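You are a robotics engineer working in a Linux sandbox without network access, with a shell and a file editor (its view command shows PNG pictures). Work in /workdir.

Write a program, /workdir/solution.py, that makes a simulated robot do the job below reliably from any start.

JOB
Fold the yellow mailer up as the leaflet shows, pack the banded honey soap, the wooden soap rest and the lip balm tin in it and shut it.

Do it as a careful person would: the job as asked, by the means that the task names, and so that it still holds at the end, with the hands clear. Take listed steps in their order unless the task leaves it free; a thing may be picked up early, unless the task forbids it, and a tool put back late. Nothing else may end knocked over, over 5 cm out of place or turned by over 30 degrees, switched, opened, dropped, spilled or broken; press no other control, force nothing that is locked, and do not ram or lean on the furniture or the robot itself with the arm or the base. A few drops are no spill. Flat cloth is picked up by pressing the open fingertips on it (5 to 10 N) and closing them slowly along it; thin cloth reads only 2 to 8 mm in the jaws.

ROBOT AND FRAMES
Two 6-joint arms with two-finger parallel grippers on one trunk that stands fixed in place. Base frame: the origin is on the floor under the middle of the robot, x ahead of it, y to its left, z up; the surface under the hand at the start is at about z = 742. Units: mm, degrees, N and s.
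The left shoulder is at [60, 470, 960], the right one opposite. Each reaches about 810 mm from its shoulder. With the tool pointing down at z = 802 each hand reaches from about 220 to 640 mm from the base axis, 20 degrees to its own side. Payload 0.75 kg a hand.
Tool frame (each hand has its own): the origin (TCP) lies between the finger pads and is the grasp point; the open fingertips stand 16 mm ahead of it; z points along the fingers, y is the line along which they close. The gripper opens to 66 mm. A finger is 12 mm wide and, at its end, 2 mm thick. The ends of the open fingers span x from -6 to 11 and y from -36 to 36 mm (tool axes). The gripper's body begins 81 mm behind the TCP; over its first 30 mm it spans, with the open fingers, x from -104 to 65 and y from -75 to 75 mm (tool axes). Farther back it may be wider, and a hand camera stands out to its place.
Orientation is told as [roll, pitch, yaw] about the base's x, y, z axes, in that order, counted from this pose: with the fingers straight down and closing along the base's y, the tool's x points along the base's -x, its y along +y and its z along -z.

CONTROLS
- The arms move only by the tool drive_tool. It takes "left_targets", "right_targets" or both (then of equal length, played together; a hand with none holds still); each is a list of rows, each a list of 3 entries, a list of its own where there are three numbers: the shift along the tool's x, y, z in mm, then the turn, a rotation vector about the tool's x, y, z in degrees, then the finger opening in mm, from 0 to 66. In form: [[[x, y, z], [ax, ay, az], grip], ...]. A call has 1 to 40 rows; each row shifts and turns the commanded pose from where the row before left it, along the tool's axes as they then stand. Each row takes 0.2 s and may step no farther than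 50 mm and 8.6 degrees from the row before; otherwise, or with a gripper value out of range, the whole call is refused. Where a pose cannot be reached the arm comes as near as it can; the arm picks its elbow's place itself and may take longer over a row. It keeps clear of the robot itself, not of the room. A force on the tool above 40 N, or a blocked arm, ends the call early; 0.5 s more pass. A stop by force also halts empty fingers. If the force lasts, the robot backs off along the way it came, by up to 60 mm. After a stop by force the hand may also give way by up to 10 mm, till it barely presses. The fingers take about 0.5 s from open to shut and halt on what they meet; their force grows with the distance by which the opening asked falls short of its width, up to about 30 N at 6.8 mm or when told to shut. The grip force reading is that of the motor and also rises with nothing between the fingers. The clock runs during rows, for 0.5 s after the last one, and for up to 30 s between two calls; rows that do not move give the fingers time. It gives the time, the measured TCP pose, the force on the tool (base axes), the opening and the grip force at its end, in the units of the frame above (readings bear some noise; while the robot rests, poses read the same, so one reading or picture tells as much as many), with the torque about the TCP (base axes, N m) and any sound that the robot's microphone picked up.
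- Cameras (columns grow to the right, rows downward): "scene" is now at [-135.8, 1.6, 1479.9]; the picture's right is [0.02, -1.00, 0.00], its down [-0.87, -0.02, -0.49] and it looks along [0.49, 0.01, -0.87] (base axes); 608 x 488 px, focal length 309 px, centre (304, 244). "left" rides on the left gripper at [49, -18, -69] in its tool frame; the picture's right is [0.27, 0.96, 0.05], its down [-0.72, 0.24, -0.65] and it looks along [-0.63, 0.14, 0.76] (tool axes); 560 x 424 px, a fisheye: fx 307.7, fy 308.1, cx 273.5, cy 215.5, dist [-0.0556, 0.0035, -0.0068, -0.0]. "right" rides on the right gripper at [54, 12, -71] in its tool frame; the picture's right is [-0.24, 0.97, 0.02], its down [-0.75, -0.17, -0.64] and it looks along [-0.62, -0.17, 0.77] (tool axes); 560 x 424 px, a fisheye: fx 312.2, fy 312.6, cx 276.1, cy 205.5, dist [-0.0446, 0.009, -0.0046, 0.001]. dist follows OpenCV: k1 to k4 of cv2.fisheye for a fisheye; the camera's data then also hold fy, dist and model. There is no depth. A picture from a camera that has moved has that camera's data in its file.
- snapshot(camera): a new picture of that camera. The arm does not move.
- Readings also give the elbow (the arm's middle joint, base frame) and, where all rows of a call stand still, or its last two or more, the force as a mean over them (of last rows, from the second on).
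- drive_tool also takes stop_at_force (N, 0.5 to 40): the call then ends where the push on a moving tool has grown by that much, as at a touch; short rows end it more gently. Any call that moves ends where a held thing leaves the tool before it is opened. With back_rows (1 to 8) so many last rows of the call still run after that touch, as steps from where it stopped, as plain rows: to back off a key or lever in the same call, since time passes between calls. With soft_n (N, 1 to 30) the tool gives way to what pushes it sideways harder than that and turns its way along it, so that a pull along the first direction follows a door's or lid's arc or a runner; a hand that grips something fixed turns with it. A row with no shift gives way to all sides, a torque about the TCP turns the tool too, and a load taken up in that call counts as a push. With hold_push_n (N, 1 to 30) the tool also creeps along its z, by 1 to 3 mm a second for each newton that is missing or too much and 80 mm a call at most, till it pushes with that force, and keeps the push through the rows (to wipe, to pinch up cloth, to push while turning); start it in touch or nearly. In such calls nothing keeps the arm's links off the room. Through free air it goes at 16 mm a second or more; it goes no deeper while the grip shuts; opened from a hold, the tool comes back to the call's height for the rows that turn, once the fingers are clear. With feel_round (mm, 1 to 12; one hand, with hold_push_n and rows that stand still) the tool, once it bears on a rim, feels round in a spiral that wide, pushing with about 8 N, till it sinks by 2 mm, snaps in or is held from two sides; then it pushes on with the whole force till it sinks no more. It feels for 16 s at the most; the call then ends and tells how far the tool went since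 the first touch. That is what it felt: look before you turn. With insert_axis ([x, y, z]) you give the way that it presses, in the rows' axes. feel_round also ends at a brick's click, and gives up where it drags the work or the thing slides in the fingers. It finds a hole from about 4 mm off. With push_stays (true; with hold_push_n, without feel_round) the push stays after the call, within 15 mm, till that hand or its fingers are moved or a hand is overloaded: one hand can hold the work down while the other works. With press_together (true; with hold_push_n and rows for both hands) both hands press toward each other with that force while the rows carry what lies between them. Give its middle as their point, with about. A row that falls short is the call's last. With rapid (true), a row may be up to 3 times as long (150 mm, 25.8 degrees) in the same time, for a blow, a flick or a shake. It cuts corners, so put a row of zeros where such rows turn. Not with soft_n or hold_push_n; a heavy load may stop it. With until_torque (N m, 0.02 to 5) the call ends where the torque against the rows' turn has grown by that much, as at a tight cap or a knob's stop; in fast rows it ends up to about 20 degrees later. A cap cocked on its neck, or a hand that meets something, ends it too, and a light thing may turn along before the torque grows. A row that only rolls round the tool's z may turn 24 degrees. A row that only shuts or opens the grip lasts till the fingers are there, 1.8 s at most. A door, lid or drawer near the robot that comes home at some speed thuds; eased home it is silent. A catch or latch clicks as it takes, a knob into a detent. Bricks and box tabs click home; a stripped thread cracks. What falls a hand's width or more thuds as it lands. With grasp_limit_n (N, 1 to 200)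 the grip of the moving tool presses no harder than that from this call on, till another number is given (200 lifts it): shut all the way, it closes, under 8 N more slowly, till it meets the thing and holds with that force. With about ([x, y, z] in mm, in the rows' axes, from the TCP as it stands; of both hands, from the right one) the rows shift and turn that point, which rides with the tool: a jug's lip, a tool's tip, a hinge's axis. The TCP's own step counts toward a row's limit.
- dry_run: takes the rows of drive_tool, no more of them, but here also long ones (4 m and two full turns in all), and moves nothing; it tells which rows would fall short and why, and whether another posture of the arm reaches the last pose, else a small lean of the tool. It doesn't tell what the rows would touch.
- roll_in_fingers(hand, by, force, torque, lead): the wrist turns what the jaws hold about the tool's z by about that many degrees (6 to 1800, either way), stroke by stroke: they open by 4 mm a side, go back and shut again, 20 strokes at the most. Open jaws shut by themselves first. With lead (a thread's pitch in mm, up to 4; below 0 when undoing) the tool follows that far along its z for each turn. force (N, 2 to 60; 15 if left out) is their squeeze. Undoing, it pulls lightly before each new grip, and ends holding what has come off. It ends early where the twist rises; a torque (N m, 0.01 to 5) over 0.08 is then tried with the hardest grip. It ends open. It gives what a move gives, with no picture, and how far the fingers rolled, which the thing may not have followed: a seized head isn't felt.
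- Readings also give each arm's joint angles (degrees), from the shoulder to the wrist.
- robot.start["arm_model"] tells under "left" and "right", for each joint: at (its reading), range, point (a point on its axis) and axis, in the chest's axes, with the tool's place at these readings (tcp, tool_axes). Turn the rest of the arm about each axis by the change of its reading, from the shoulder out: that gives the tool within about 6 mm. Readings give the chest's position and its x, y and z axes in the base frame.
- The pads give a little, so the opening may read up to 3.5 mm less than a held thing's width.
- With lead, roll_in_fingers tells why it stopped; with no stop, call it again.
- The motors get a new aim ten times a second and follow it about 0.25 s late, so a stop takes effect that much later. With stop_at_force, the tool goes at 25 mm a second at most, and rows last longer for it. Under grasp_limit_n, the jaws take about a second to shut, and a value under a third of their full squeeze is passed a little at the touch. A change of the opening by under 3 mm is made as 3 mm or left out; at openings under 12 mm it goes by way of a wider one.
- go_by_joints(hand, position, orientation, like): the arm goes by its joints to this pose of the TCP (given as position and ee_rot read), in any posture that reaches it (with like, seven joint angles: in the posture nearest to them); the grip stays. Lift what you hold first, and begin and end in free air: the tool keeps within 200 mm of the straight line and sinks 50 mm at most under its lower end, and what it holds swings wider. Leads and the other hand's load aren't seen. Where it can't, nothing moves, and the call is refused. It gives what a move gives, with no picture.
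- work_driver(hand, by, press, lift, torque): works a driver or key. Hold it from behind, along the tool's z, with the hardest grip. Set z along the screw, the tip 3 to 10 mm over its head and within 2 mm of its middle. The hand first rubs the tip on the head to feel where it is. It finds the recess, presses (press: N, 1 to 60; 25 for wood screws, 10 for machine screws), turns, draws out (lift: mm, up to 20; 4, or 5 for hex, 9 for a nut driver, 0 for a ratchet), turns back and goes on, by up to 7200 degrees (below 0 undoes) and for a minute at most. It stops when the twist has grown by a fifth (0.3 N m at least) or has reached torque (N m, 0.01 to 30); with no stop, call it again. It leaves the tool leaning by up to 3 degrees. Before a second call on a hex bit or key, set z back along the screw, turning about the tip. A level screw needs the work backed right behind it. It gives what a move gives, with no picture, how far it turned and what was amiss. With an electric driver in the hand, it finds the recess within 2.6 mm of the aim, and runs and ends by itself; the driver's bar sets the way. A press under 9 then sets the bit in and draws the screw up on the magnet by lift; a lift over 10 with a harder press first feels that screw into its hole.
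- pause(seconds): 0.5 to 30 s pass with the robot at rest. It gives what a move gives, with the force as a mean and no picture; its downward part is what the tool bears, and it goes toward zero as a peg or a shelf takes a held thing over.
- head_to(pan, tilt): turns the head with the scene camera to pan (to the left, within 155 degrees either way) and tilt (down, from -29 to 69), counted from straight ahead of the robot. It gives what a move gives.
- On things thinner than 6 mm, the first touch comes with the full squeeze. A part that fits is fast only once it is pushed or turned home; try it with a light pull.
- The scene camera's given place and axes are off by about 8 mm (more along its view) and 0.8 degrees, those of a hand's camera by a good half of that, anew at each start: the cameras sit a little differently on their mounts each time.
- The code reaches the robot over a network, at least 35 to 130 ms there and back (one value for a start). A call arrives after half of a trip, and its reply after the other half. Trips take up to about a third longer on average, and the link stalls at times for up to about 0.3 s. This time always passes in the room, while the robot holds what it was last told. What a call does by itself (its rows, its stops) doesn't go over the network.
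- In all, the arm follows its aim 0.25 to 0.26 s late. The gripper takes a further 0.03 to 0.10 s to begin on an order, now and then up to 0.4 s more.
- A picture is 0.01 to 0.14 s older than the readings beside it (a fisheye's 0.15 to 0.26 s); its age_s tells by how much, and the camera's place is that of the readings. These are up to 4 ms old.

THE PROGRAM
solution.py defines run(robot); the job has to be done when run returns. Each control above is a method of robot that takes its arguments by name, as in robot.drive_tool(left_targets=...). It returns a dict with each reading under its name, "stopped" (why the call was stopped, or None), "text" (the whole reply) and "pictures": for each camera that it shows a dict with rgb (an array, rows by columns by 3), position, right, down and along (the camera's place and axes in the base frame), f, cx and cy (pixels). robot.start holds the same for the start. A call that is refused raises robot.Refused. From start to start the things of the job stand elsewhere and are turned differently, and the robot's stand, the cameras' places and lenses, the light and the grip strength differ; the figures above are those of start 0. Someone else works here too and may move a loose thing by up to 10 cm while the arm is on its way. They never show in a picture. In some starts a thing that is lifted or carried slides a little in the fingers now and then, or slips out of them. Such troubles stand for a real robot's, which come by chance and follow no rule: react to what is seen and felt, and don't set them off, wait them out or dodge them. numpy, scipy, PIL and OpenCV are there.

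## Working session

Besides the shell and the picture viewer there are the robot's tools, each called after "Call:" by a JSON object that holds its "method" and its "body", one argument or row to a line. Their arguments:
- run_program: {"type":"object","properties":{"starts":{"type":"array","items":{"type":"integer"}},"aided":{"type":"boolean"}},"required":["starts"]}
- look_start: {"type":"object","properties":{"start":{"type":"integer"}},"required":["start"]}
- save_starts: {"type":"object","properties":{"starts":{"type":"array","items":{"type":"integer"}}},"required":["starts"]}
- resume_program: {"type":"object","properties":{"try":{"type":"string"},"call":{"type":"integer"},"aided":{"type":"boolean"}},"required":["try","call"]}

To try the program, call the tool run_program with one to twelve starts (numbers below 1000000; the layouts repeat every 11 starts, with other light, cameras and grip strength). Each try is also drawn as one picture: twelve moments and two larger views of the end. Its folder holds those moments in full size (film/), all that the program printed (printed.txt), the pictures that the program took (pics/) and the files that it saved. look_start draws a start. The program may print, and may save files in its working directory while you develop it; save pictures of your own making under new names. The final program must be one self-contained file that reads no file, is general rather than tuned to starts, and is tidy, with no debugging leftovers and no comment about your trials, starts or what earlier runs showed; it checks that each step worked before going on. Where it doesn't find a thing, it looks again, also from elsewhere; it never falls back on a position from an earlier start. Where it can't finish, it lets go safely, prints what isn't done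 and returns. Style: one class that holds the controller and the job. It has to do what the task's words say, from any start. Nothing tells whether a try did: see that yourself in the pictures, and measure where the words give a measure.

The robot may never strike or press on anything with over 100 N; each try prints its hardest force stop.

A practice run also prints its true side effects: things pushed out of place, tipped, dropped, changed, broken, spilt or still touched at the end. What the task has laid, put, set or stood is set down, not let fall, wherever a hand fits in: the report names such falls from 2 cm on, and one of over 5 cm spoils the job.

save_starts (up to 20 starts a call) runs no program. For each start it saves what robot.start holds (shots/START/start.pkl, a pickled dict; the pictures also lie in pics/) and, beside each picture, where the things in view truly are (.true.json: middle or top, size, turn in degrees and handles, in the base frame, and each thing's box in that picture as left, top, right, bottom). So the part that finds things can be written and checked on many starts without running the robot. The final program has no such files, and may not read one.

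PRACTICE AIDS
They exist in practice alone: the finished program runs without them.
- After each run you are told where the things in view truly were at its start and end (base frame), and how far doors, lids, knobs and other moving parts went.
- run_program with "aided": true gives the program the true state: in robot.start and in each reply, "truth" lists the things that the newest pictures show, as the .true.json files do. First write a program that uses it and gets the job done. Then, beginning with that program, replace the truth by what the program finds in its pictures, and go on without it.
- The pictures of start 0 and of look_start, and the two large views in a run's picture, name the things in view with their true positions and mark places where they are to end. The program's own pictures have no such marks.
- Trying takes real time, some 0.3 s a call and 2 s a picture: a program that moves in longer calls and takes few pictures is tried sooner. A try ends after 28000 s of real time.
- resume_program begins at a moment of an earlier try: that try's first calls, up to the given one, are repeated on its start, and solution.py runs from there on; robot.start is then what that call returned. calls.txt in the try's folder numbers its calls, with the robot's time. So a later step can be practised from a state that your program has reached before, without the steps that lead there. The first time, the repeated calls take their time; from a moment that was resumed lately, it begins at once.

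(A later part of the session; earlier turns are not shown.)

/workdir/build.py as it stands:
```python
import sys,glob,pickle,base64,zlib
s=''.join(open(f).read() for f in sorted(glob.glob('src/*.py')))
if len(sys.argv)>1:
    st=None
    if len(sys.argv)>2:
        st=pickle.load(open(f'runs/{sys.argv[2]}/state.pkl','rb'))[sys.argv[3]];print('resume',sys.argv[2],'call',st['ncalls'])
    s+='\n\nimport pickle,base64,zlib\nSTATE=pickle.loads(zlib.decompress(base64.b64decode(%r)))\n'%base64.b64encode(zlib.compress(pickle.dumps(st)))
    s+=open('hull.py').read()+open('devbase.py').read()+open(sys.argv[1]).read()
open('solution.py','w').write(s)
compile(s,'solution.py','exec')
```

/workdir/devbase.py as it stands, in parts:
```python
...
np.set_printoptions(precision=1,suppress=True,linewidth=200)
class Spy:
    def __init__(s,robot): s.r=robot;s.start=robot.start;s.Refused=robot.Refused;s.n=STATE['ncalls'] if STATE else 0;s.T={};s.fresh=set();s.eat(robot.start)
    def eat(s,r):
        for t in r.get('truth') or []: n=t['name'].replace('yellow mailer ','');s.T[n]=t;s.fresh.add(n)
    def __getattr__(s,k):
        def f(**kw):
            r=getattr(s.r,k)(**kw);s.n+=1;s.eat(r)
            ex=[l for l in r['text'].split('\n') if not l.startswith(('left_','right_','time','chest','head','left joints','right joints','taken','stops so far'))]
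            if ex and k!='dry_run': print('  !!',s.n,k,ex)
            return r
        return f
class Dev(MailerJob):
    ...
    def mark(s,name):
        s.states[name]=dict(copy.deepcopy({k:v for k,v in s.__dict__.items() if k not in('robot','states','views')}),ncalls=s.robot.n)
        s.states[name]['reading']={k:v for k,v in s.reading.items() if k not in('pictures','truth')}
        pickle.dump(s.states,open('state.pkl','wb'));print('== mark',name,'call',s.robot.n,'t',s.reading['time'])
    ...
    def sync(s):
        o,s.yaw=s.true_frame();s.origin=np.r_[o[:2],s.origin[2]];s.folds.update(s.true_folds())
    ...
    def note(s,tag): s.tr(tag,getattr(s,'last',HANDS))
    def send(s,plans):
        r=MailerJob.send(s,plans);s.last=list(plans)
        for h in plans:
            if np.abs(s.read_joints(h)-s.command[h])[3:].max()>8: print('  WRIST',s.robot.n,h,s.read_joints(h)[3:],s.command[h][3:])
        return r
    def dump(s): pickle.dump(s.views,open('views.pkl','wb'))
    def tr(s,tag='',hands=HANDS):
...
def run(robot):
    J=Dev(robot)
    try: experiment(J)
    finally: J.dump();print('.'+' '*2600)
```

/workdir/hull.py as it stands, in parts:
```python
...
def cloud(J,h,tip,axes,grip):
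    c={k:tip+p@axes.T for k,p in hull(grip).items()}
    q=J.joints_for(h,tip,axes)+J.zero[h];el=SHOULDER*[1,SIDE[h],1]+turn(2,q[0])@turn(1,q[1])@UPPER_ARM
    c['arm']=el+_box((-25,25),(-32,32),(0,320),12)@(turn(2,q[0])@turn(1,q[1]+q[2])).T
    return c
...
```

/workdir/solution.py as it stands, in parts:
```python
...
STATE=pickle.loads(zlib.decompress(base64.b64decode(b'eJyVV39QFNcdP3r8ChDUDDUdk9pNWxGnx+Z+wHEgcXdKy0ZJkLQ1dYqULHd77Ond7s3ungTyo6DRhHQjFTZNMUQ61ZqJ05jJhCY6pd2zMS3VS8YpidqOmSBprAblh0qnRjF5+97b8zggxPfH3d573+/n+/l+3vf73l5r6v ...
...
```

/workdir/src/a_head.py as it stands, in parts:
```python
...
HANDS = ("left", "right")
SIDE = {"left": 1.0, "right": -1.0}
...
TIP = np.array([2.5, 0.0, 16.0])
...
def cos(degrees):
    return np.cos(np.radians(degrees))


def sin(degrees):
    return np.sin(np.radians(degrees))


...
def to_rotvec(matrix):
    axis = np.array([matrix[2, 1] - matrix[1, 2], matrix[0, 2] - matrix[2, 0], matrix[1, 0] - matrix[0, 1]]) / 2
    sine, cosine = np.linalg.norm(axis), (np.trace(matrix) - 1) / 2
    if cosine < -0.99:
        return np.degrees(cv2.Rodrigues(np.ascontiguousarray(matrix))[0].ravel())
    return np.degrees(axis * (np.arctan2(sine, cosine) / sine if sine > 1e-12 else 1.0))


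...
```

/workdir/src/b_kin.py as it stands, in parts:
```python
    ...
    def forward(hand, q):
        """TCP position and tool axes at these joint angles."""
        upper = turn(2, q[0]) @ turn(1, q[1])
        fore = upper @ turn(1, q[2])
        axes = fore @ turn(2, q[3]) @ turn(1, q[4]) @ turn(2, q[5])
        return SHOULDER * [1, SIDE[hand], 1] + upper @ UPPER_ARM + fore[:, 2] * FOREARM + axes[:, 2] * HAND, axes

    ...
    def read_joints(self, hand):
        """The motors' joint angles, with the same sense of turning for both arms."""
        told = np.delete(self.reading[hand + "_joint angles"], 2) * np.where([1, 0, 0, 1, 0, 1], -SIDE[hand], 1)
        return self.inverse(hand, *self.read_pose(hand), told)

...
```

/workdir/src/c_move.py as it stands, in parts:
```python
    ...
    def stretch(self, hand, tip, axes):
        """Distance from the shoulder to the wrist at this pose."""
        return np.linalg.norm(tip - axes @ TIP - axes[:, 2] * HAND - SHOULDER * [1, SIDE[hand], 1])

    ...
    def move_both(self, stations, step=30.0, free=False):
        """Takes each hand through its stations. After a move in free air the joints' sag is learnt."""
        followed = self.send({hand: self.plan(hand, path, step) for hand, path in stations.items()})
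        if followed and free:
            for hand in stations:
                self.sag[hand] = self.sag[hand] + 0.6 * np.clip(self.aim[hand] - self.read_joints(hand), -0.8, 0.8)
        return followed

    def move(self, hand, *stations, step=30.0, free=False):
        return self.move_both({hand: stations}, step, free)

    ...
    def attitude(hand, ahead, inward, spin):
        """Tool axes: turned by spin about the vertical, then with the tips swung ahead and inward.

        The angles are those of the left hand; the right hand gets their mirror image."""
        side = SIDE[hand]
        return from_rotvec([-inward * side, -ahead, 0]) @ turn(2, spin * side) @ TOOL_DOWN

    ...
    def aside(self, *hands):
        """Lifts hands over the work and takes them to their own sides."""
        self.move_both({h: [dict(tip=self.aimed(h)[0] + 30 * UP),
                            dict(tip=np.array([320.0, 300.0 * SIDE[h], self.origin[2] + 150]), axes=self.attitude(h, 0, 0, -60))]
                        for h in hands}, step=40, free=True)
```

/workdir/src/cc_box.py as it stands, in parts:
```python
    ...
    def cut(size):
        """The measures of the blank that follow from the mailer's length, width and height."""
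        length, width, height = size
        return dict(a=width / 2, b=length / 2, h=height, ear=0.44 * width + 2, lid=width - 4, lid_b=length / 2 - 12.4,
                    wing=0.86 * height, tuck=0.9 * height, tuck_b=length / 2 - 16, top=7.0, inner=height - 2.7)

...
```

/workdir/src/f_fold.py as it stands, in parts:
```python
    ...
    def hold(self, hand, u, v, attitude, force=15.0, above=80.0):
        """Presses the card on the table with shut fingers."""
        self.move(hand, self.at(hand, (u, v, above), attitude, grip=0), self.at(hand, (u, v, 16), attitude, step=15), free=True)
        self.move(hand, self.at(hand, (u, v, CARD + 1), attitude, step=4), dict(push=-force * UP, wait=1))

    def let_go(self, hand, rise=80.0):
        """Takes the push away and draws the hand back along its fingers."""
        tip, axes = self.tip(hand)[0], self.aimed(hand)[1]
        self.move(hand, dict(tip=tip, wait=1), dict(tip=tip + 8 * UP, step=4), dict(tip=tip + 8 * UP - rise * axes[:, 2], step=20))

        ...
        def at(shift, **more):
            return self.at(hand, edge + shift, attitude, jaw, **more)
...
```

Call:
{"method": "resume_program", "body": {
  "try": "014_start0",
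  "call": 33,
  "aided": true
}}

```text
start 0: the program crashed; ended at 132 s after 26 calls; force stops 0; side effects: gift is still touched; gift front is still touched; picture: runs/016_start0/film.png
truly, at the start (base frame, mm): yellow mailer middle [333.0, -40.0, 744.0], turned -99.0 degrees; banded honey soap middle [450.0, 317.0, 753.0], turned 56.0 degrees; yellow mailer inside top [337.0, -41.0, 745.0], turned -99.0 degrees; wooden soap rest middle [491.0, -316.0, 751.0], turned 89.0 degrees; lip balm tin middle [370.0, -297.0, 752.0], turned -73.0 degrees; yellow mailer left outer wall middle [355.0, 95.0, 744.0], turned to -0.0 degrees (shut 90.0, open 0.0); yellow mailer left wall top middle [360.0, 128.0, 744.0], turned to 0.0 degrees (shut 90.0, open 0.0); yellow mailer left front ear middle [268.0, 99.0, 744.0], turned to -0.0 degrees (shut 90.0, open 0.0); yellow mailer left inner wall middle [365.0, 161.0, 744.0], turned to 0.0 degrees (shut 90.0, open 0.0); yellow mailer left back ear middle [438.0, 72.0, 744.0], turned to 0.0 degrees (shut 90.0, open 0.0); yellow mailer front wall middle [246.0, -26.0, 744.0], turned to 0.0 degrees (shut 90.0, open 0.0); yellow mailer back wall middle [419.0, -55.0, 744.0], turned to -0.0 degrees (shut 90.0, open 0.0); yellow mailer right inner wall middle [300.0, -242.0, 744.0], turned to 0.0 degrees (shut 90.0, open 0.0); yellow mailer right wall top middle [305.0, -209.0, 744.0], turned to 0.0 degrees (shut 90.0, open 0.0); yellow mailer right outer wall middle [311.0, -175.0, 744.0], turned to 0.0 degrees (shut 90.0, open 0.0); yellow mailer left lid wing middle [523.0, 47.0, 744.0], turned to 0.0 degrees (shut 90.0, open 0.0)
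truly, at the end (base frame, mm): yellow mailer middle [428.0, -20.0, 744.0], turned -94.0 degrees; banded honey soap middle [450.0, 317.0, 753.0], turned 56.0 degrees; yellow mailer inside top [433.0, -21.0, 745.0], turned -94.0 degrees; wooden soap rest middle [491.0, -316.0, 751.0], turned 89.0 degrees; lip balm tin middle [370.0, -297.0, 752.0], turned -73.0 degrees; yellow mailer front wall middle [341.0, -14.0, 744.0], turned to 0.0 degrees (shut 90.0, open 0.0); yellow mailer back wall middle [516.0, -27.0, 744.0], turned to 0.0 degrees (shut 90.0, open 0.0); yellow mailer left front ear middle [352.0, 113.0, 744.0], turned to 0.0 degrees (shut 90.0, open 0.0); yellow mailer lid middle [601.0, -33.0, 744.0], turned to -0.0 degrees (shut 90.0, open 0.0); yellow mailer left back ear middle [523.0, 100.0, 744.0], turned to 0.0 degrees (shut 90.0, open 0.0); yellow mailer right back ear middle [505.0, -154.0, 744.0], turned to 0.0 degrees (shut 90.0, open 0.0); yellow mailer left outer wall middle [438.0, 116.0, 744.0], turned to 0.0 degrees (shut 90.0, open 0.0); yellow mailer right outer wall middle [418.0, -157.0, 744.0], turned to 0.0 degrees (shut 90.0, open 0.0); yellow mailer right front ear middle [333.0, -141.0, 744.0], turned to 0.0 degrees (shut 90.0, open 0.0); yellow mailer left lid wing middle [611.0, 84.0, 744.0], turned to 0.0 degrees (shut 90.0, open 0.0); yellow mailer right lid wing middle [593.0, -150.0, 744.0], turned to 0.0 degrees (shut 90.0, open 0.0)
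truly, parts that move: yellow mailer left outer wall turns from 90 (shut) to 0 (open) degrees: -0 at the start, -0 to -0 on the way, 0 at the end; yellow mailer left wall top turns from 90 (shut) to 0 (open) degrees: 0 at the start, 0 to 0.1 on the way, 0.1 at the end; yellow mailer left front ear turns from 90 (shut) to 0 (open) degrees: -0 at the start, -0 to -0 on the way, 0 at the end; yellow mailer left inner wall turns from 90 (shut) to 0 (open) degrees: 0 at the start, 0 to 0 on the way, -0 at the end; yellow mailer left back ear turns from 90 (shut) to 0 (open) degrees: 0 at the start, 0 to 0 on the way, 0 at the end; yellow mailer front wall turns from 90 (shut) to 0 (open) degrees: 0 at the start, 0 to 7 on the way, 0 at the end; yellow mailer back wall turns from 90 (shut) to 0 (open) degrees: -0 at the start, -0 to -0 on the way, 0 at the end; yellow mailer right inner wall turns from 90 (shut) to 0 (open) degrees: 0 at the start, 0 to 0 on the way, -0 at the end
                                                                                                                                                                                                                                                                                                                                                                                                                                                                                                                                                                                                                                                                                                                                                                                                                                                                                                                                                                                                                                                                                                                                                                                                                                                                                                                                                                                                                                                                 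                                                            
Traceback (most recent call last):
  File "solution.py", line 694, in run
    try: experiment(J)
         ~~~~~~~~~~^^^
  File "solution.py", line 710, in experiment
    J.move_both({h:[P(0,0,push=(f/2+down*.25,0,-down)),P(0,0,push=(f+down*.5,0,-down))],'right':[dict(push=(-4,0,-22))]});J.tr('push',[h]);J.je(h)
    ~~~~~~~~~~~^^^^^^^^^^^^^^^^^^^^^^^^^^^^^^^^^^^^^^^^^^^^^^^^^^^^^^^^^^^^^^^^^^^^^^^^^^^^^^^^^^^^^^^^^^^^^^^^^^^^^^^^^^
  File "solution.py", line 203, in move_both
    followed = self.send({hand: self.plan(hand, path, step) for hand, path in stations.items()})
  File "solution.py", line 678, in send
    r=MailerJob.send(s,plans);s.last=list(plans)
  File "solution.py", line 164, in send
    raise Unfinished("a hand was stopped on its way")
<run_path>.Unfinished: a hand was stopped on its way
```

```bash
cd /workdir && ./p
```

```text
## /workdir/runs/016_start0
35 dragged: L[24 134 5] m[4 -3 2] F[-8 3 12] g0 <fp-0/low -0,fm-0/low -0> R[23 -136 5] m[3 0 2] F[-6 -2 12] g0 <fp0/row -0,fm0/row -0> box[3 -1 2] y1 t0 
39 hold: R[43 11 5] m[1 1 1] F[-3 -4 24] g0 <fp-0/base -0,fm-0/base -1> box[0 0 2] y0 t0 
== mark held call 40 t 106.7
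-- 5 0 8
42 touch: L[-83 32 4] m[2 2 1] F[-6 6 2] g66 <fp-0/base 2,fm3/fw -1> box[0 0 2] y0 t0 
43 push: L[-83 31 4] m[2 1 1] F[-18 9 6] g66 <fp0/base 1,fm3/fw -1> box[0 0 2] y0 t0 
 je [4.25 0.44 -0.39 1.31 -1.66 -0.7 ] tau [5.04 -0.78 -4.93 1.85 -3.75 -0.15]
44 1: L[-83 31 4] m[2 1 0] F[-15 5 3] g66 <fp-0/base 1,fm3/fw -1> box[0 0 2] y0 t0 
45 4: L[-83 31 4] m[2 1 -3] F[-13 3 -2] g66 <fp0/base 1,fm3/fw -1> box[0 0 2] y0 t0 
46 8: L[-83 31 4] m[2 1 -7] F[-12 0 -2] g66 <fp0/base 2,fm3/fw -1> box[0 0 2] y0 t0 
47 14: L[-83 31 9] m[2 1 -8] F[-13 1 -3] g66 <fm3/fw -1> box[0 -1 2] y0 t0 fw=5
48 off: box[1 -1 2] y0 t0 
-- 15 5 8
50 touch: L[-85 30 9] m[1 0 1] F[-5 3 8] g66 <fm3/fw -1> box[0 0 2] y0 t0 
51 push: L[-85 30 10] m[1 0 1] F[-18 3 15] g66 <fm3/fw -1> box[-1 0 2] y0 t0 
 je [5.64 1.05 -0.09 1.73 -1.24 -0.35] tau [6.55 4.99 -0.95 2.18 -2.28 -0.09]
52 1: L[-85 30 9] m[2 0 0] F[-15 2 8] g66 <fm3/fw -1> box[-1 0 2] y0 t0 
53 4: L[-85 30 9] m[1 0 -3] F[-10 -2 -1] g66 <fm3/fw -1> box[0 0 2] y0 t0 
54 8: L[-85 31 11] m[1 1 -5] F[-13 -3 -3] g66 <fm3/fw -1> box[0 0 2] y0 t0 fw=2
55 14: L[-85 31 17] m[2 1 -6] F[-12 -1 -4] g66 <fm3/fw -1> box[0 0 2] y0 t0 fw=7
56 off: box[0 0 2] y0 t0 
-- 30 15 8
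58 touch: L[-88 29 18] m[1 -1 1] F[-6 5 21] g65 <fm3/fw -1> box[0 0 2] y0 t0 
 !! 59 drive_tool ['stopped in row 2 (left hand): the arm was blocked (hand on something outside); the commanded pose is now the measured one']
. 
Traceback (most recent call last):
 File "solution.py", line 694, in run
 try: experiment(J)
 ~~~~~~~~~~^^^
 File "solution.py", line 710, in experiment
 J.move_both({h:[P(0,0,push=(f/2+down*.25,0,-down)),P(0,0,push=(f+down*.5,0,-down))],'right':[dict(push=(-4,0,-22))]});J.tr('push',[h]);J.je(h)
 ~~~~~~~~~~~^^^^^^^^^^^^^^^^^^^^^^^^^^^^^^^^^^^^^^^^^^^^^^^^^^^^^^^^^^^^^^^^^^^^^^^^^^^^^^^^^^^^^^^^^^^^^^^^^^^^^^^^^^
 File "solution.py", line 203, in move_both
 followed = self.send({hand: self.plan(hand, path, step) for hand, path in stations.items()})
 File "solution.py", line 678, in send
 r=MailerJob.send(s,plans);s.last=list(plans)
 File "solution.py", line 164, in send
 raise Unfinished("a hand was stopped on its way")
<run_path>.Unfinished: a hand was stopped on its way
```

```bash
cd /workdir && sed -i 's/JOINT_SPRING = np.array(\[.*\])/JOINT_SPRING = np.array([1.1, 4.0, 3.7, 1.3, 1.8, 0.2])/' src/a_head.py
python3 - <<'E'
s=open('devbase.py').read()
s=s.replace("        for h in plans:\n            if np.abs","        for h in plans:\n            LOG.append((h,s.command[h],s.aim[h],s.read_joints(h),s.reading[h+'_wrist_force'],s.reading[h+'_moment'],s.drag[h],s.push[h]))\n            if np.abs").replace("class Spy:","LOG=[]\nclass Spy:").replace("open('views.pkl','wb'))","open('views.pkl','wb'));pickle.dump(LOG,open('log.pkl','wb'))")
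s=s.replace("    finally:","    except Exception as e:\n        import traceback;print('EXC',repr(e),[(f.name,f.line[:50]) for f in traceback.extract_tb(e.__traceback__)[1:]][-4:])\n    finally:")
open('devbase.py','w').write(s)
E
cat > e5.py <<'E'

def experiment(J):
    c=J.cut(J.size);a,b,H,E=c['a'],c['b'],c['h'],c['ear']
    h='left';v=30;J.sync();att=(12,0,-90);f=11
    def P(r,t,jaw=-33,**k): return J.at(h,(-a-r*cos(t),v,r*sin(t)+1.5),att,jaw,**k)
    J.move(h,P(H+15,30),P(H+8,10,step=10),free=True)
    J.move(h,P(H+8,-2,step=4),P(H,-2,step=3,push=(2,0,-2)));J.tr('touch',[h])
    J.move_both({h:[P(H,-2,push=(f/2,0,-2)),P(H,-2,push=(f,0,-2))],'right':[dict(push=(-5,0,-22))]});J.tr('push',[h])
    J.move(h,*[P(H,t,push=(f*cos(t),0,3)) for t in (3,10,20,30)],step=3);J.tr(30,[h])
    J.move(h,*[P(H,t,push=(f*cos(t),0,0)) for t in (40,50)],step=3);J.tr(50,[h])
    J.move_both({h:[P(H+12,30,step=5)],'right':[dict(push=(0,0,-22))]});J.tr('off',[])
    J.aside('left')
    J.let_go('right');J.sync()
    J.mark('front')
    J.hold('right',20,b+H+20,(0,0,-60),20);J.note('hold');J.sync()
    att=(20,0,-90);v=0
    J.move(h,J.at(h,(-a-H-10,v,60),att,grip=0),P(H+10,5,0,step=10),free=True)
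    for t in list(range(20,171,20))+[170]+list(range(155,70,-20)):
        J.move(h,P(H-10,t,0,wait=3),step=5);J.tr(t,[h]);print('     ',J.reading['left_mean force'],np.round(J.command[h][0]-J.read_joints(h)[0]-J.sag[h][0],2))
E
python3 build.py e5.py 016_start0 held
```

```text
resume 016_start0 call 40
```

Call:
{"method": "resume_program", "body": {
  "try": "016_start0",
  "call": 40,
  "aided": true
}}

```text
start 0: the program ran to its end; ended at 118 s after 6 calls; force stops 1, the hardest at 44 N; side effects: the hand isn't clear of gift; picture: runs/017_start0/film.png
truly, at the start (base frame, mm): yellow mailer middle [333.0, -40.0, 744.0], turned -99.0 degrees; banded honey soap middle [450.0, 317.0, 753.0], turned 56.0 degrees; yellow mailer inside top [337.0, -41.0, 745.0], turned -99.0 degrees; wooden soap rest middle [491.0, -316.0, 751.0], turned 89.0 degrees; lip balm tin middle [370.0, -297.0, 752.0], turned -73.0 degrees; yellow mailer left outer wall middle [355.0, 95.0, 744.0], turned to -0.0 degrees (shut 90.0, open 0.0); yellow mailer left wall top middle [360.0, 128.0, 744.0], turned to 0.0 degrees (shut 90.0, open 0.0); yellow mailer left front ear middle [268.0, 99.0, 744.0], turned to -0.0 degrees (shut 90.0, open 0.0); yellow mailer left inner wall middle [365.0, 161.0, 744.0], turned to 0.0 degrees (shut 90.0, open 0.0); yellow mailer left back ear middle [438.0, 72.0, 744.0], turned to 0.0 degrees (shut 90.0, open 0.0); yellow mailer front wall middle [246.0, -26.0, 744.0], turned to 0.0 degrees (shut 90.0, open 0.0); yellow mailer back wall middle [419.0, -55.0, 744.0], turned to -0.0 degrees (shut 90.0, open 0.0); yellow mailer right inner wall middle [300.0, -242.0, 744.0], turned to 0.0 degrees (shut 90.0, open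 0.0); yellow mailer right wall top middle [305.0, -209.0, 744.0], turned to 0.0 degrees (shut 90.0, open 0.0); yellow mailer right outer wall middle [311.0, -175.0, 744.0], turned to 0.0 degrees (shut 90.0, open 0.0); yellow mailer left lid wing middle [523.0, 47.0, 744.0], turned to 0.0 degrees (shut 90.0, open 0.0)
truly, at the end (base frame, mm): yellow mailer middle [428.0, -20.0, 744.0], turned -94.0 degrees; banded honey soap middle [450.0, 317.0, 753.0], turned 56.0 degrees; yellow mailer inside top [432.0, -21.0, 745.0], turned -94.0 degrees; wooden soap rest middle [491.0, -316.0, 751.0], turned 89.0 degrees; lip balm tin middle [370.0, -297.0, 752.0], turned -73.0 degrees; yellow mailer back wall middle [515.0, -27.0, 744.0], turned to 0.0 degrees (shut 90.0, open 0.0); yellow mailer front wall middle [341.0, -14.0, 749.0], turned to 9.2 degrees (shut 90.0, open 0.0); yellow mailer left front ear middle [352.0, 113.0, 749.0], turned to 0.0 degrees (shut 90.0, open 0.0); yellow mailer left outer wall middle [438.0, 116.0, 744.0], turned to 0.0 degrees (shut 90.0, open 0.0); yellow mailer lid middle [601.0, -33.0, 744.0], turned to -0.0 degrees (shut 90.0, open 0.0); yellow mailer left back ear middle [523.0, 100.0, 744.0], turned to 0.0 degrees (shut 90.0, open 0.0); yellow mailer right back ear middle [504.0, -154.0, 744.0], turned to 0.0 degrees (shut 90.0, open 0.0); yellow mailer right outer wall middle [417.0, -157.0, 744.0], turned to 0.0 degrees (shut 90.0, open 0.0); yellow mailer left wall top middle [440.0, 150.0, 744.0], turned to 0.1 degrees (shut 90.0, open 0.0); yellow mailer left lid wing middle [610.0, 83.0, 744.0], turned to 0.0 degrees (shut 90.0, open 0.0); yellow mailer right lid wing middle [593.0, -150.0, 744.0], turned to 0.0 degrees (shut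 90.0, open 0.0)
truly, parts that move: yellow mailer left outer wall turns from 90 (shut) to 0 (open) degrees: -0 at the start, -0 to -0 on the way, 0 at the end; yellow mailer left wall top turns from 90 (shut) to 0 (open) degrees: 0 at the start, 0 to 0.1 on the way, 0.1 at the end; yellow mailer left front ear turns from 90 (shut) to 0 (open) degrees: -0 at the start, -0 to -0 on the way, 0 at the end; yellow mailer left inner wall turns from 90 (shut) to 0 (open) degrees: 0 at the start, 0 to 0 on the way, -0 at the end; yellow mailer left back ear turns from 90 (shut) to 0 (open) degrees: 0 at the start, 0 to 0 on the way, 0 at the end; yellow mailer front wall turns from 90 (shut) to 0 (open) degrees: 0 at the start, 0 to 24 on the way, 9.2 at the end; yellow mailer back wall turns from 90 (shut) to 0 (open) degrees: -0 at the start, -0 to -0 on the way, 0 at the end; yellow mailer right inner wall turns from 90 (shut) to 0 (open) degrees: 0 at the start, 0 to 0 on the way, -0 at the end
```

```bash
cd /workdir && ./p
```

```text
## /workdir/runs/017_start0
42 touch: L[-92 29 8] m[-6 -1 1] F[-8 8 10] g66 <> box[0 0 2] y0 t0 
43 push: L[-83 30 8] m[2 0 2] F[-14 4 6] g66 <fm3/fw -1> box[0 0 2] y0 t0 
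44 30: L[-74 30 42] m[3 0 3] F[-4 -2 -2] g66 <> box[1 0 2] y0 t0 fw=24
45 50: L[-40 42 62] m[24 12 7] F[-1 3 0] g66 <> box[1 0 2] y0 t0 fw=9
 !! 46 drive_tool ['stopped in row 3 (right hand): the force on the tool passed its limit at 44 N (the readings are from after the stop); the commanded pose is now the measured one']
EXC Unfinished('a hand was stopped on its way') [('experiment', "J.move_both({h:[P(H+12,30,step=5)],'right':[dict(p"), ('move_both', 'followed = self.send({hand: self.plan(hand, path, '), ('send', 'r=MailerJob.send(s,plans);s.last=list(plans)'), ('send', 'rais
. 
```

```bash
cd /workdir && python3 - <<'E'
s=open('e5.py').read()
s=s.replace("    J.move(h,*[P(H,t,push=(f*cos(t),0,0)) for t in (40,50)],step=3);J.tr(50,[h])\n","").replace("-22))]","-18))]").replace("push=(f*cos(t),0,3)) for t in (3,10,20,30)],step=3);J.tr(30,[h])","push=(f*cos(t),0,1)) for t in (3,10,20,30)],step=3);J.tr(30)")
open('e5.py','w').write(s)
E
python3 build.py e5.py 016_start0 held
```

```text
resume 016_start0 call 40
```

Call:
{"method": "resume_program", "body": {
  "try": "016_start0",
  "call": 40,
  "aided": true
}}

```text
start 0: the program ran to its end; ended at 158 s after 24 calls; force stops 0; side effects: gift right inner is still touched; picture: runs/018_start0/film.png
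truly, at the start (base frame, mm): yellow mailer middle [333.0, -40.0, 744.0], turned -99.0 degrees; banded honey soap middle [450.0, 317.0, 753.0], turned 56.0 degrees; yellow mailer inside top [337.0, -41.0, 745.0], turned -99.0 degrees; wooden soap rest middle [491.0, -316.0, 751.0], turned 89.0 degrees; lip balm tin middle [370.0, -297.0, 752.0], turned -73.0 degrees; yellow mailer left outer wall middle [355.0, 95.0, 744.0], turned to -0.0 degrees (shut 90.0, open 0.0); yellow mailer left wall top middle [360.0, 128.0, 744.0], turned to 0.0 degrees (shut 90.0, open 0.0); yellow mailer left front ear middle [268.0, 99.0, 744.0], turned to -0.0 degrees (shut 90.0, open 0.0); yellow mailer left inner wall middle [365.0, 161.0, 744.0], turned to 0.0 degrees (shut 90.0, open 0.0); yellow mailer left back ear middle [438.0, 72.0, 744.0], turned to 0.0 degrees (shut 90.0, open 0.0); yellow mailer front wall middle [246.0, -26.0, 744.0], turned to 0.0 degrees (shut 90.0, open 0.0); yellow mailer back wall middle [419.0, -55.0, 744.0], turned to -0.0 degrees (shut 90.0, open 0.0); yellow mailer right inner wall middle [300.0, -242.0, 744.0], turned to 0.0 degrees (shut 90.0, open 0.0); yellow mailer right wall top middle [305.0, -209.0, 744.0], turned to 0.0 degrees (shut 90.0, open 0.0); yellow mailer right outer wall middle [311.0, -175.0, 744.0], turned to 0.0 degrees (shut 90.0, open 0.0); yellow mailer left lid wing middle [523.0, 47.0, 744.0], turned to 0.0 degrees (shut 90.0, open 0.0)
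truly, at the end (base frame, mm): yellow mailer middle [428.0, -19.0, 744.0], turned -94.0 degrees; banded honey soap middle [450.0, 317.0, 753.0], turned 56.0 degrees; yellow mailer inside top [433.0, -20.0, 745.0], turned -94.0 degrees; wooden soap rest middle [491.0, -316.0, 751.0], turned 89.0 degrees; lip balm tin middle [370.0, -297.0, 752.0], turned -73.0 degrees; yellow mailer right wall top middle [415.0, -190.0, 744.0], turned to -0.3 degrees (shut 90.0, open 0.0); yellow mailer right inner wall middle [413.0, -223.0, 744.0], turned to 0.3 degrees (shut 90.0, open 0.0); yellow mailer right outer wall middle [418.0, -156.0, 744.0], turned to -0.0 degrees (shut 90.0, open 0.0); yellow mailer front wall middle [341.0, -13.0, 747.0], turned to 5.2 degrees (shut 90.0, open 0.0); yellow mailer right back ear middle [504.0, -153.0, 744.0], turned to 0.0 degrees (shut 90.0, open 0.0); yellow mailer right front ear middle [333.0, -140.0, 747.0], turned to -0.0 degrees (shut 90.0, open 0.0); yellow mailer left front ear middle [352.0, 114.0, 747.0], turned to -0.0 degrees (shut 90.0, open 0.0); yellow mailer left outer wall middle [439.0, 117.0, 744.0], turned to 0.1 degrees (shut 90.0, open 0.0); yellow mailer right lid wing middle [593.0, -150.0, 744.0], turned to 0.0 degrees (shut 90.0, open 0.0); yellow mailer back wall middle [516.0, -26.0, 744.0], turned to 0.0 degrees (shut 90.0, open 0.0); yellow mailer left wall top middle [442.0, 151.0, 744.0], turned to 0.1 degrees (shut 90.0, open 0.0)
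truly, parts that move: yellow mailer left outer wall turns from 90 (shut) to 0 (open) degrees: -0 at the start, -0 to 0.1 on the way, 0.1 at the end; yellow mailer left wall top turns from 90 (shut) to 0 (open) degrees: 0 at the start, 0 to 0.1 on the way, 0.1 at the end; yellow mailer left front ear turns from 90 (shut) to 0 (open) degrees: -0 at the start, -0 to -0 on the way, -0 at the end; yellow mailer left inner wall turns from 90 (shut) to 0 (open) degrees: 0 at the start, 0 to 0 on the way, -0 at the end; yellow mailer left back ear turns from 90 (shut) to 0 (open) degrees: 0 at the start, 0 to 0 on the way, 0 at the end; yellow mailer front wall turns from 90 (shut) to 0 (open) degrees: 0 at the start, 0 to 23.7 on the way, 5.2 at the end; yellow mailer back wall turns from 90 (shut) to 0 (open) degrees: -0 at the start, -0 to 0.9 on the way, 0 at the end; yellow mailer right inner wall turns from 90 (shut) to 0 (open) degrees: 0 at the start, 0 to 0.3 on the way, 0.3 at the end
```

```bash
cd /workdir && ./p
```

```text
## /workdir/runs/018_start0
42 touch: L[-92 29 8] m[-6 -1 1] F[-8 8 10] g66 <> box[0 0 2] y0 t0 
43 push: L[-83 30 8] m[2 0 2] F[-14 4 6] g66 <fm3/fw -1> box[0 0 2] y0 t0 
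44 30: L[-78 31 35] m[-1 1 -4] F[-10 0 -3] g66 <fm-0/fw -1> R[44 11 5] m[2 1 1] F[2 -4 26] g0 <fp-0/base -1,fm0/base -1> box[1 0 3] y0 t1 fw=24
45 off: box[1 0 2] y0 t0 fw=5
== mark front call 47 t 120.8
49 hold: R[20 -187 5] m[0 0 1] F[0 0 26] g0 <fp-0/riw -0,fm-0/riw -0> box[0 0 2] y0 t0 fw=5
51 20: L[-105 1 15] m[0 1 -4] F[0 2 0] g0 <> box[0 0 2] y0 t0 fw=5
 [-0.91, 2.44, 0.22] -0.07
52 40: L[-95 0 32] m[1 0 -3] F[1 -1 -2] g0 <> box[0 0 2] y0 t0 fw=5
 [0.37, -0.21, -1.6] -0.11
53 60: L[-81 1 43] m[1 1 -3] F[-1 0 -1] g0 <> box[0 0 2] y0 t0 fw=5
 [-0.23, 0.39, -1.29] -0.12
54 80: L[-65 0 52] m[1 0 0] F[-2 3 1] g0 <> box[0 0 2] y0 t0 fw=5
 [-1.62, 3.23, 0.46] -0.06
55 100: L[-48 -1 51] m[0 -1 -1] F[-1 3 0] g0 <> box[0 0 2] y0 t0 fw=5
 [-1.81, 3.29, 0.19] 0.05
56 120: L[-30 0 45] m[1 0 -1] F[-3 3 1] g0 <> box[0 0 2] y0 t0 fw=5
 [-1.88, 3.44, 0.44] -0.12
57 140: L[-17 -1 33] m[1 -1 -1] F[-3 3 1] g0 <> box[0 0 2] y0 t0 fw=5
 [-2.23, 3.62, 0.46] 0.0
58 160: L[-8 -2 19] m[0 -2 0] F[-3 3 0] g0 <> box[0 0 2] y0 t0 fw=5
 [-2.24, 3.09, 0.92] -0.01
59 170: L[-6 -2 10] m[1 -2 0] F[-2 3 0] g0 <> box[0 0 2] y0 t0 fw=5
 [-2.17, 3.36, 1.01] 0.05
60 155: L[-10 0 19] m[1 0 -4] F[3 -4 -1] g0 <> box[0 0 2] y0 t0 fw=5
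 [2.37, -4.33, -1.42] -0.18
61 135: L[-20 1 32] m[0 1 -5] F[2 -3 -2] g0 <> box[0 0 2] y0 t0 fw=5
 [2.2, -3.54, -1.41] -0.22
62 115: L[-34 0 44] m[1 0 -4] F[3 -5 -1] g0 <> box[0 0 2] y0 t0 fw=5
 [2.65, -4.55, -1.27] -0.09
63 95: L[-51 1 48] m[1 1 -4] F[3 -4 -1] g0 <> box[0 0 2] y0 t0 fw=5
 [1.92, -4.09, -1.12] -0.19
64 75: L[-69 1 48] m[1 1 -3] F[2 -4 -1] g0 <> box[0 0 2] y0 t0 fw=5
 [2.24, -4.16, -1.1] -0.16
. 
```

```bash
cd /workdir && cat > e5.py <<'E'

def experiment(J):
    c=J.cut(J.size);a,b,H,E=c['a'],c['b'],c['h'],c['ear']
    h='left';v=35;J.sync()
    def P(r,t,jaw=-33,**k): return J.at(h,(-a-r*cos(t),v,r*sin(t)+1.5),att,jaw,**k)
    J.hold('right',20,b-25,(0,10,-60),16);J.note('hold');J.sync()
    att=(40,0,-90)
    J.move(h,J.at(h,(-a-H-10,v,60),att,-5,grip=10),P(H+10,8,-5,step=10),free=True)
    J.move(h,P(H+8,-1,-5,step=4),P(H-6,-1,-5,step=3,push=(2,0,0)));J.tr('in',[h])
    J.move(h,*[P(H-10,t,-5,push=(3,0,0)) for t in (10,30,50,70)],step=4);J.tr(70,[h])
    J.move(h,*[P(H-10,t,-5) for t in (50,30)],P(H+10,10,0,grip=0),step=6);J.tr('off',[h])
    J.let_go('right',20);J.sync()
    J.hold('right',30,b+H-10,(0,0,-60),20,30);J.note('hold');J.sync();J.mark('half')
    att=(25,0,-90)
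    for t in list(range(20,161,20))+[170]+list(range(155,70,-20))+[120,140,160,170,140,100,60]:
        J.move(h,P(H-10,t,0,wait=3),step=5);J.tr(t,[h]);print('     ',J.reading['left_mean force'],np.round(J.command[h][0]-J.read_joints(h)[0]-J.sag[h][0],2))
E
python3 build.py e5.py 018_start0 front
```

```text
resume 018_start0 call 47
```

Call:
{"method": "resume_program", "body": {
  "try": "018_start0",
  "call": 47,
  "aided": true
}}

```text
start 0: the program ran to its end; ended at 141 s after 6 calls; force stops 0; side effects: gift is still touched; picture: runs/019_start0/film.png
truly, at the start (base frame, mm): yellow mailer middle [333.0, -40.0, 744.0], turned -99.0 degrees; banded honey soap middle [450.0, 317.0, 753.0], turned 56.0 degrees; yellow mailer inside top [337.0, -41.0, 745.0], turned -99.0 degrees; wooden soap rest middle [491.0, -316.0, 751.0], turned 89.0 degrees; lip balm tin middle [370.0, -297.0, 752.0], turned -73.0 degrees; yellow mailer left outer wall middle [355.0, 95.0, 744.0], turned to -0.0 degrees (shut 90.0, open 0.0); yellow mailer left wall top middle [360.0, 128.0, 744.0], turned to 0.0 degrees (shut 90.0, open 0.0); yellow mailer left front ear middle [268.0, 99.0, 744.0], turned to -0.0 degrees (shut 90.0, open 0.0); yellow mailer left inner wall middle [365.0, 161.0, 744.0], turned to 0.0 degrees (shut 90.0, open 0.0); yellow mailer left back ear middle [438.0, 72.0, 744.0], turned to 0.0 degrees (shut 90.0, open 0.0); yellow mailer front wall middle [246.0, -26.0, 744.0], turned to 0.0 degrees (shut 90.0, open 0.0); yellow mailer back wall middle [419.0, -55.0, 744.0], turned to -0.0 degrees (shut 90.0, open 0.0); yellow mailer right inner wall middle [300.0, -242.0, 744.0], turned to 0.0 degrees (shut 90.0, open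 0.0); yellow mailer right wall top middle [305.0, -209.0, 744.0], turned to 0.0 degrees (shut 90.0, open 0.0); yellow mailer right outer wall middle [311.0, -175.0, 744.0], turned to 0.0 degrees (shut 90.0, open 0.0); yellow mailer left lid wing middle [523.0, 47.0, 744.0], turned to 0.0 degrees (shut 90.0, open 0.0)
truly, at the end (base frame, mm): yellow mailer middle [435.0, -17.0, 744.0], turned -98.0 degrees; banded honey soap middle [450.0, 317.0, 753.0], turned 56.0 degrees; yellow mailer inside top [439.0, -18.0, 745.0], turned -98.0 degrees; wooden soap rest middle [491.0, -316.0, 751.0], turned 89.0 degrees; lip balm tin middle [370.0, -297.0, 752.0], turned -73.0 degrees; yellow mailer right outer wall middle [415.0, -152.0, 744.0], turned to 0.1 degrees (shut 90.0, open 0.0); yellow mailer front wall middle [349.0, -5.0, 753.0], turned to 16.9 degrees (shut 90.0, open 0.0); yellow mailer right back ear middle [502.0, -156.0, 744.0], turned to 0.1 degrees (shut 90.0, open 0.0); yellow mailer right wall top middle [410.0, -186.0, 744.0], turned to 0.1 degrees (shut 90.0, open 0.0); yellow mailer back wall middle [522.0, -30.0, 744.0], turned to 0.0 degrees (shut 90.0, open 0.0); yellow mailer right front ear middle [332.0, -131.0, 752.0], turned to -0.0 degrees (shut 90.0, open 0.0); yellow mailer left front ear middle [369.0, 121.0, 752.0], turned to -0.0 degrees (shut 90.0, open 0.0); yellow mailer right inner wall middle [406.0, -219.0, 744.0], turned to -0.0 degrees (shut 90.0, open 0.0); yellow mailer right lid wing middle [590.0, -158.0, 744.0], turned to 0.1 degrees (shut 90.0, open 0.0); yellow mailer lid middle [607.0, -42.0, 744.0], turned to -0.0 degrees (shut 90.0, open 0.0); yellow mailer left outer wall middle [454.0, 118.0, 744.0], turned to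 0.1 degrees (shut 90.0, open 0.0)
truly, parts that move: yellow mailer left outer wall turns from 90 (shut) to 0 (open) degrees: -0 at the start, -0 to 0.1 on the way, 0.1 at the end; yellow mailer left wall top turns from 90 (shut) to 0 (open) degrees: 0 at the start, 0 to 0.1 on the way, 0.1 at the end; yellow mailer left front ear turns from 90 (shut) to 0 (open) degrees: -0 at the start, -0 to -0 on the way, -0 at the end; yellow mailer left inner wall turns from 90 (shut) to 0 (open) degrees: 0 at the start, 0 to 0 on the way, -0 at the end; yellow mailer left back ear turns from 90 (shut) to 0 (open) degrees: 0 at the start, 0 to 0 on the way, 0 at the end; yellow mailer front wall turns from 90 (shut) to 0 (open) degrees: 0 at the start, 0 to 51.8 on the way, 16.9 at the end; yellow mailer back wall turns from 90 (shut) to 0 (open) degrees: -0 at the start, -0 to 0.9 on the way, 0 at the end; yellow mailer right inner wall turns from 90 (shut) to 0 (open) degrees: 0 at the start, 0 to 0 on the way, -0 at the end
```

```bash
cd /workdir && ./p
```

```text
## /workdir/runs/019_start0
49 hold: R[19 -80 5] m[-1 1 1] F[-4 -3 30] g0 <fp-0/base -1,fm-0/base -1> box[0 0 2] y0 t0 fw=5
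51 in: L[-110 29 6] m[-2 -6 2] F[-7 3 7] g11 <fp-0/fw -0,fm6/fw 1> box[0 0 2] y0 t0 fw=5
52 70: L[-73 38 45] m[-2 3 -8] F[-5 1 -3] g11 <fm-0/fw 0> box[9 2 2] y-5 t0 fw=52
 !! 53 drive_tool ['stopped in row 12 (left hand): the held thing left the tool; the commanded pose is now the measured one']
EXC Unfinished('a hand was stopped on its way') [('move', 'return self.move_both({hand: stations}, step, free'), ('move_both', 'followed = self.send({hand: self.plan(hand, path, '), ('send', 'r=MailerJob.send(s,plans);s.last=list(plans)'), ('send', 'raise Unfi
. 
```

```bash
cd /workdir
python3 - <<'E'
s=open('e5.py').read()
s=s.replace("P(H+10,10,0,grip=0),step=6)","P(H+15,10,0),dict(grip=0),step=6)").replace("    J.hold('right',20,b-25,(0,10,-60),16)","    print(J.robot.dry_run(left_targets=[[[0,0,0],[0,0,0],66]]))\n    J.hold('right',25,0,(0,30,0),16)").replace("J.hold('right',30,b+H-10,(0,0,-60),20,30)","J.hold('right',42,b-40,(-10,30,0),18,30)").replace("    att=(25,0,-90)\n","    att=(25,0,-90);v=-25\n")
open('e5.py','w').write(s)
E
python3 build.py e5.py 018_start0 front
```

```text
resume 018_start0 call 47
```

Call:
{"method": "resume_program", "body": {
  "try": "018_start0",
  "call": 47,
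  "aided": true
}}

```text
start 0: the program ran to its end; ended at 139 s after 7 calls; force stops 0; side effects: gift is still touched; picture: runs/020_start0/film.png
truly, at the start (base frame, mm): yellow mailer middle [333.0, -40.0, 744.0], turned -99.0 degrees; banded honey soap middle [450.0, 317.0, 753.0], turned 56.0 degrees; yellow mailer inside top [337.0, -41.0, 745.0], turned -99.0 degrees; wooden soap rest middle [491.0, -316.0, 751.0], turned 89.0 degrees; lip balm tin middle [370.0, -297.0, 752.0], turned -73.0 degrees; yellow mailer left outer wall middle [355.0, 95.0, 744.0], turned to -0.0 degrees (shut 90.0, open 0.0); yellow mailer left wall top middle [360.0, 128.0, 744.0], turned to 0.0 degrees (shut 90.0, open 0.0); yellow mailer left front ear middle [268.0, 99.0, 744.0], turned to -0.0 degrees (shut 90.0, open 0.0); yellow mailer left inner wall middle [365.0, 161.0, 744.0], turned to 0.0 degrees (shut 90.0, open 0.0); yellow mailer left back ear middle [438.0, 72.0, 744.0], turned to 0.0 degrees (shut 90.0, open 0.0); yellow mailer front wall middle [246.0, -26.0, 744.0], turned to 0.0 degrees (shut 90.0, open 0.0); yellow mailer back wall middle [419.0, -55.0, 744.0], turned to -0.0 degrees (shut 90.0, open 0.0); yellow mailer right inner wall middle [300.0, -242.0, 744.0], turned to 0.0 degrees (shut 90.0, open 0.0); yellow mailer right wall top middle [305.0, -209.0, 744.0], turned to 0.0 degrees (shut 90.0, open 0.0); yellow mailer right outer wall middle [311.0, -175.0, 744.0], turned to 0.0 degrees (shut 90.0, open 0.0); yellow mailer left lid wing middle [523.0, 47.0, 744.0], turned to 0.0 degrees (shut 90.0, open 0.0)
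truly, at the end (base frame, mm): yellow mailer middle [430.0, -19.0, 744.0], turned -95.0 degrees; banded honey soap middle [450.0, 317.0, 753.0], turned 56.0 degrees; yellow mailer inside top [434.0, -19.0, 745.0], turned -95.0 degrees; wooden soap rest middle [491.0, -316.0, 751.0], turned 89.0 degrees; lip balm tin middle [370.0, -297.0, 752.0], turned -73.0 degrees; yellow mailer front wall middle [344.0, -11.0, 754.0], turned to 19.6 degrees (shut 90.0, open 0.0); yellow mailer back wall middle [517.0, -27.0, 744.0], turned to 0.0 degrees (shut 90.0, open 0.0); yellow mailer left front ear middle [357.0, 116.0, 754.0], turned to -0.0 degrees (shut 90.0, open 0.0); yellow mailer right outer wall middle [418.0, -155.0, 744.0], turned to 0.1 degrees (shut 90.0, open 0.0); yellow mailer right back ear middle [504.0, -154.0, 744.0], turned to 0.0 degrees (shut 90.0, open 0.0); yellow mailer lid middle [603.0, -34.0, 744.0], turned to -0.0 degrees (shut 90.0, open 0.0); yellow mailer left outer wall middle [442.0, 117.0, 744.0], turned to 0.0 degrees (shut 90.0, open 0.0); yellow mailer left back ear middle [527.0, 101.0, 744.0], turned to 0.0 degrees (shut 90.0, open 0.0); yellow mailer right front ear middle [334.0, -138.0, 754.0], turned to -0.0 degrees (shut 90.0, open 0.0); yellow mailer right wall top middle [415.0, -189.0, 744.0], turned to 0.1 degrees (shut 90.0, open 0.0); yellow mailer left wall top middle [445.0, 151.0, 744.0], turned to 0.1 degrees (shut 90.0, open 0.0)
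truly, parts that move: yellow mailer left outer wall turns from 90 (shut) to 0 (open) degrees: -0 at the start, -0 to 0.1 on the way, 0 at the end; yellow mailer left wall top turns from 90 (shut) to 0 (open) degrees: 0 at the start, 0 to 0.1 on the way, 0.1 at the end; yellow mailer left front ear turns from 90 (shut) to 0 (open) degrees: -0 at the start, -0 to -0 on the way, -0 at the end; yellow mailer left inner wall turns from 90 (shut) to 0 (open) degrees: 0 at the start, 0 to 0 on the way, 0 at the end; yellow mailer left back ear turns from 90 (shut) to 0 (open) degrees: 0 at the start, 0 to 0 on the way, 0 at the end; yellow mailer front wall turns from 90 (shut) to 0 (open) degrees: 0 at the start, 0 to 56.4 on the way, 19.6 at the end; yellow mailer back wall turns from 90 (shut) to 0 (open) degrees: -0 at the start, -0 to -0 on the way, 0 at the end; yellow mailer right inner wall turns from 90 (shut) to 0 (open) degrees: 0 at the start, 0 to 0 on the way, -0 at the end
```

```bash
cd /workdir && ./p
```

```text
## /workdir/runs/020_start0
{'stopped': None, 'text': 'every row is in reach', 'every row is in reach': '', 'truth': [{'name': 'yellow mailer', 'centre': [428.0, -19.0, 744.0], 'size': [212.0, 114.0, 3.0], 'yaw': -94.0, 'tilt': 0, 'foot_top_z': [742.0, 745.0]}, {'name': 'banded honey soa
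50 hold: R[27 1 5] m[2 1 1] F[-3 -5 22] g0 <fp-0/base -0,fm-0/base -1> box[0 0 2] y0 t0 fw=5
52 in: L[-113 28 6] m[-5 -7 2] F[-6 4 8] g11 <fp-0/fw -0,fm6/fw 2> box[0 0 2] y0 t0 fw=5
53 70: L[-78 32 47] m[-7 -3 -6] F[-5 0 -2] g11 <fm0/fw -0> box[2 0 2] y-1 t0 fw=56
 !! 54 drive_tool ["left hand out of reach, approached as far as the arm can: row 13 (row 13: the arm would meet the robot's body; short by 5.0 mm and 0.0 degrees)"]
EXC Unfinished('a hand was stopped on its way') [('move', 'return self.move_both({hand: stations}, step, free'), ('move_both', 'followed = self.send({hand: self.plan(hand, path, '), ('send', 'r=MailerJob.send(s,plans);s.last=list(plans)'), ('send', 'raise Unfi
. 
```

```bash
cd /workdir && cat > e6.py <<'E'

def dry(J,**sts):
    T={}
    for h,st in sts.items():
        p,R=J.forward(h,J.command[h]);p2,R2=st[0]-st[1]@TIP,st[1]
        T[h+'_targets']=[[(R.T@(p2-p)).tolist(),to_rotvec(R.T@R2).tolist(),st[2]]]
    return J.robot.r.dry_run(**T)['text']
def experiment(J):
    J.aside('left','right');g=np.random.default_rng(0);D=[];J.zero={h:np.zeros(6) for h in HANDS}
    def rnd(h): return J.attitude(h,g.uniform(-10,45),g.uniform(-15,30),g.uniform(-180,10))
    t0=time.time()
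    while len(D)<300 and time.time()-t0<200:
        st=np.array([g.uniform(200,360),g.uniform(-30,150),g.uniform(740,810)]),rnd('left'),float(g.choice([0,66]))
        P=np.vstack(list(cloud(J,'left',*st).values()));d=np.hypot(np.maximum(P[:,0]-170,0),np.maximum(np.abs(P[:,2]-815)-20,0)).min()
        if 0<d<45: D.append((dict(left=st),dry(J,left=st)))
    while len(D)<600 and time.time()-t0<450:
        S={h:(np.array([g.uniform(340,460),SIDE[h]*g.uniform(-20,110),g.uniform(745,810)]),rnd(h),float(g.choice([0,66]))) for h in HANDS}
        if max(J.stretch(h,*S[h][:2]) for h in HANDS)>580: continue
        A,B=[np.vstack(list(cloud(J,h,*S[h]).values()))[::3] for h in HANDS]
        if 5<cKDTree(A).query(B,distance_upper_bound=50)[0].min()<50: D.append((S,dry(J,**S)))
    pickle.dump(D,open('dry.pkl','wb'));print(len(D),time.time()-t0)
    J.zero=STATE['zero'];ex2(J)
E
sed 's/def experiment/def ex2/; s/P(H+15,10,0),dict(grip=0)/P(H+12,35,0),dict(grip=0),J.at(h,(-a-H-6,v,8),(25,0,-90))/; /dry_run/d' e5.py >> e6.py
python3 build.py e6.py 018_start0 front
```

```text
resume 018_start0 call 47
```

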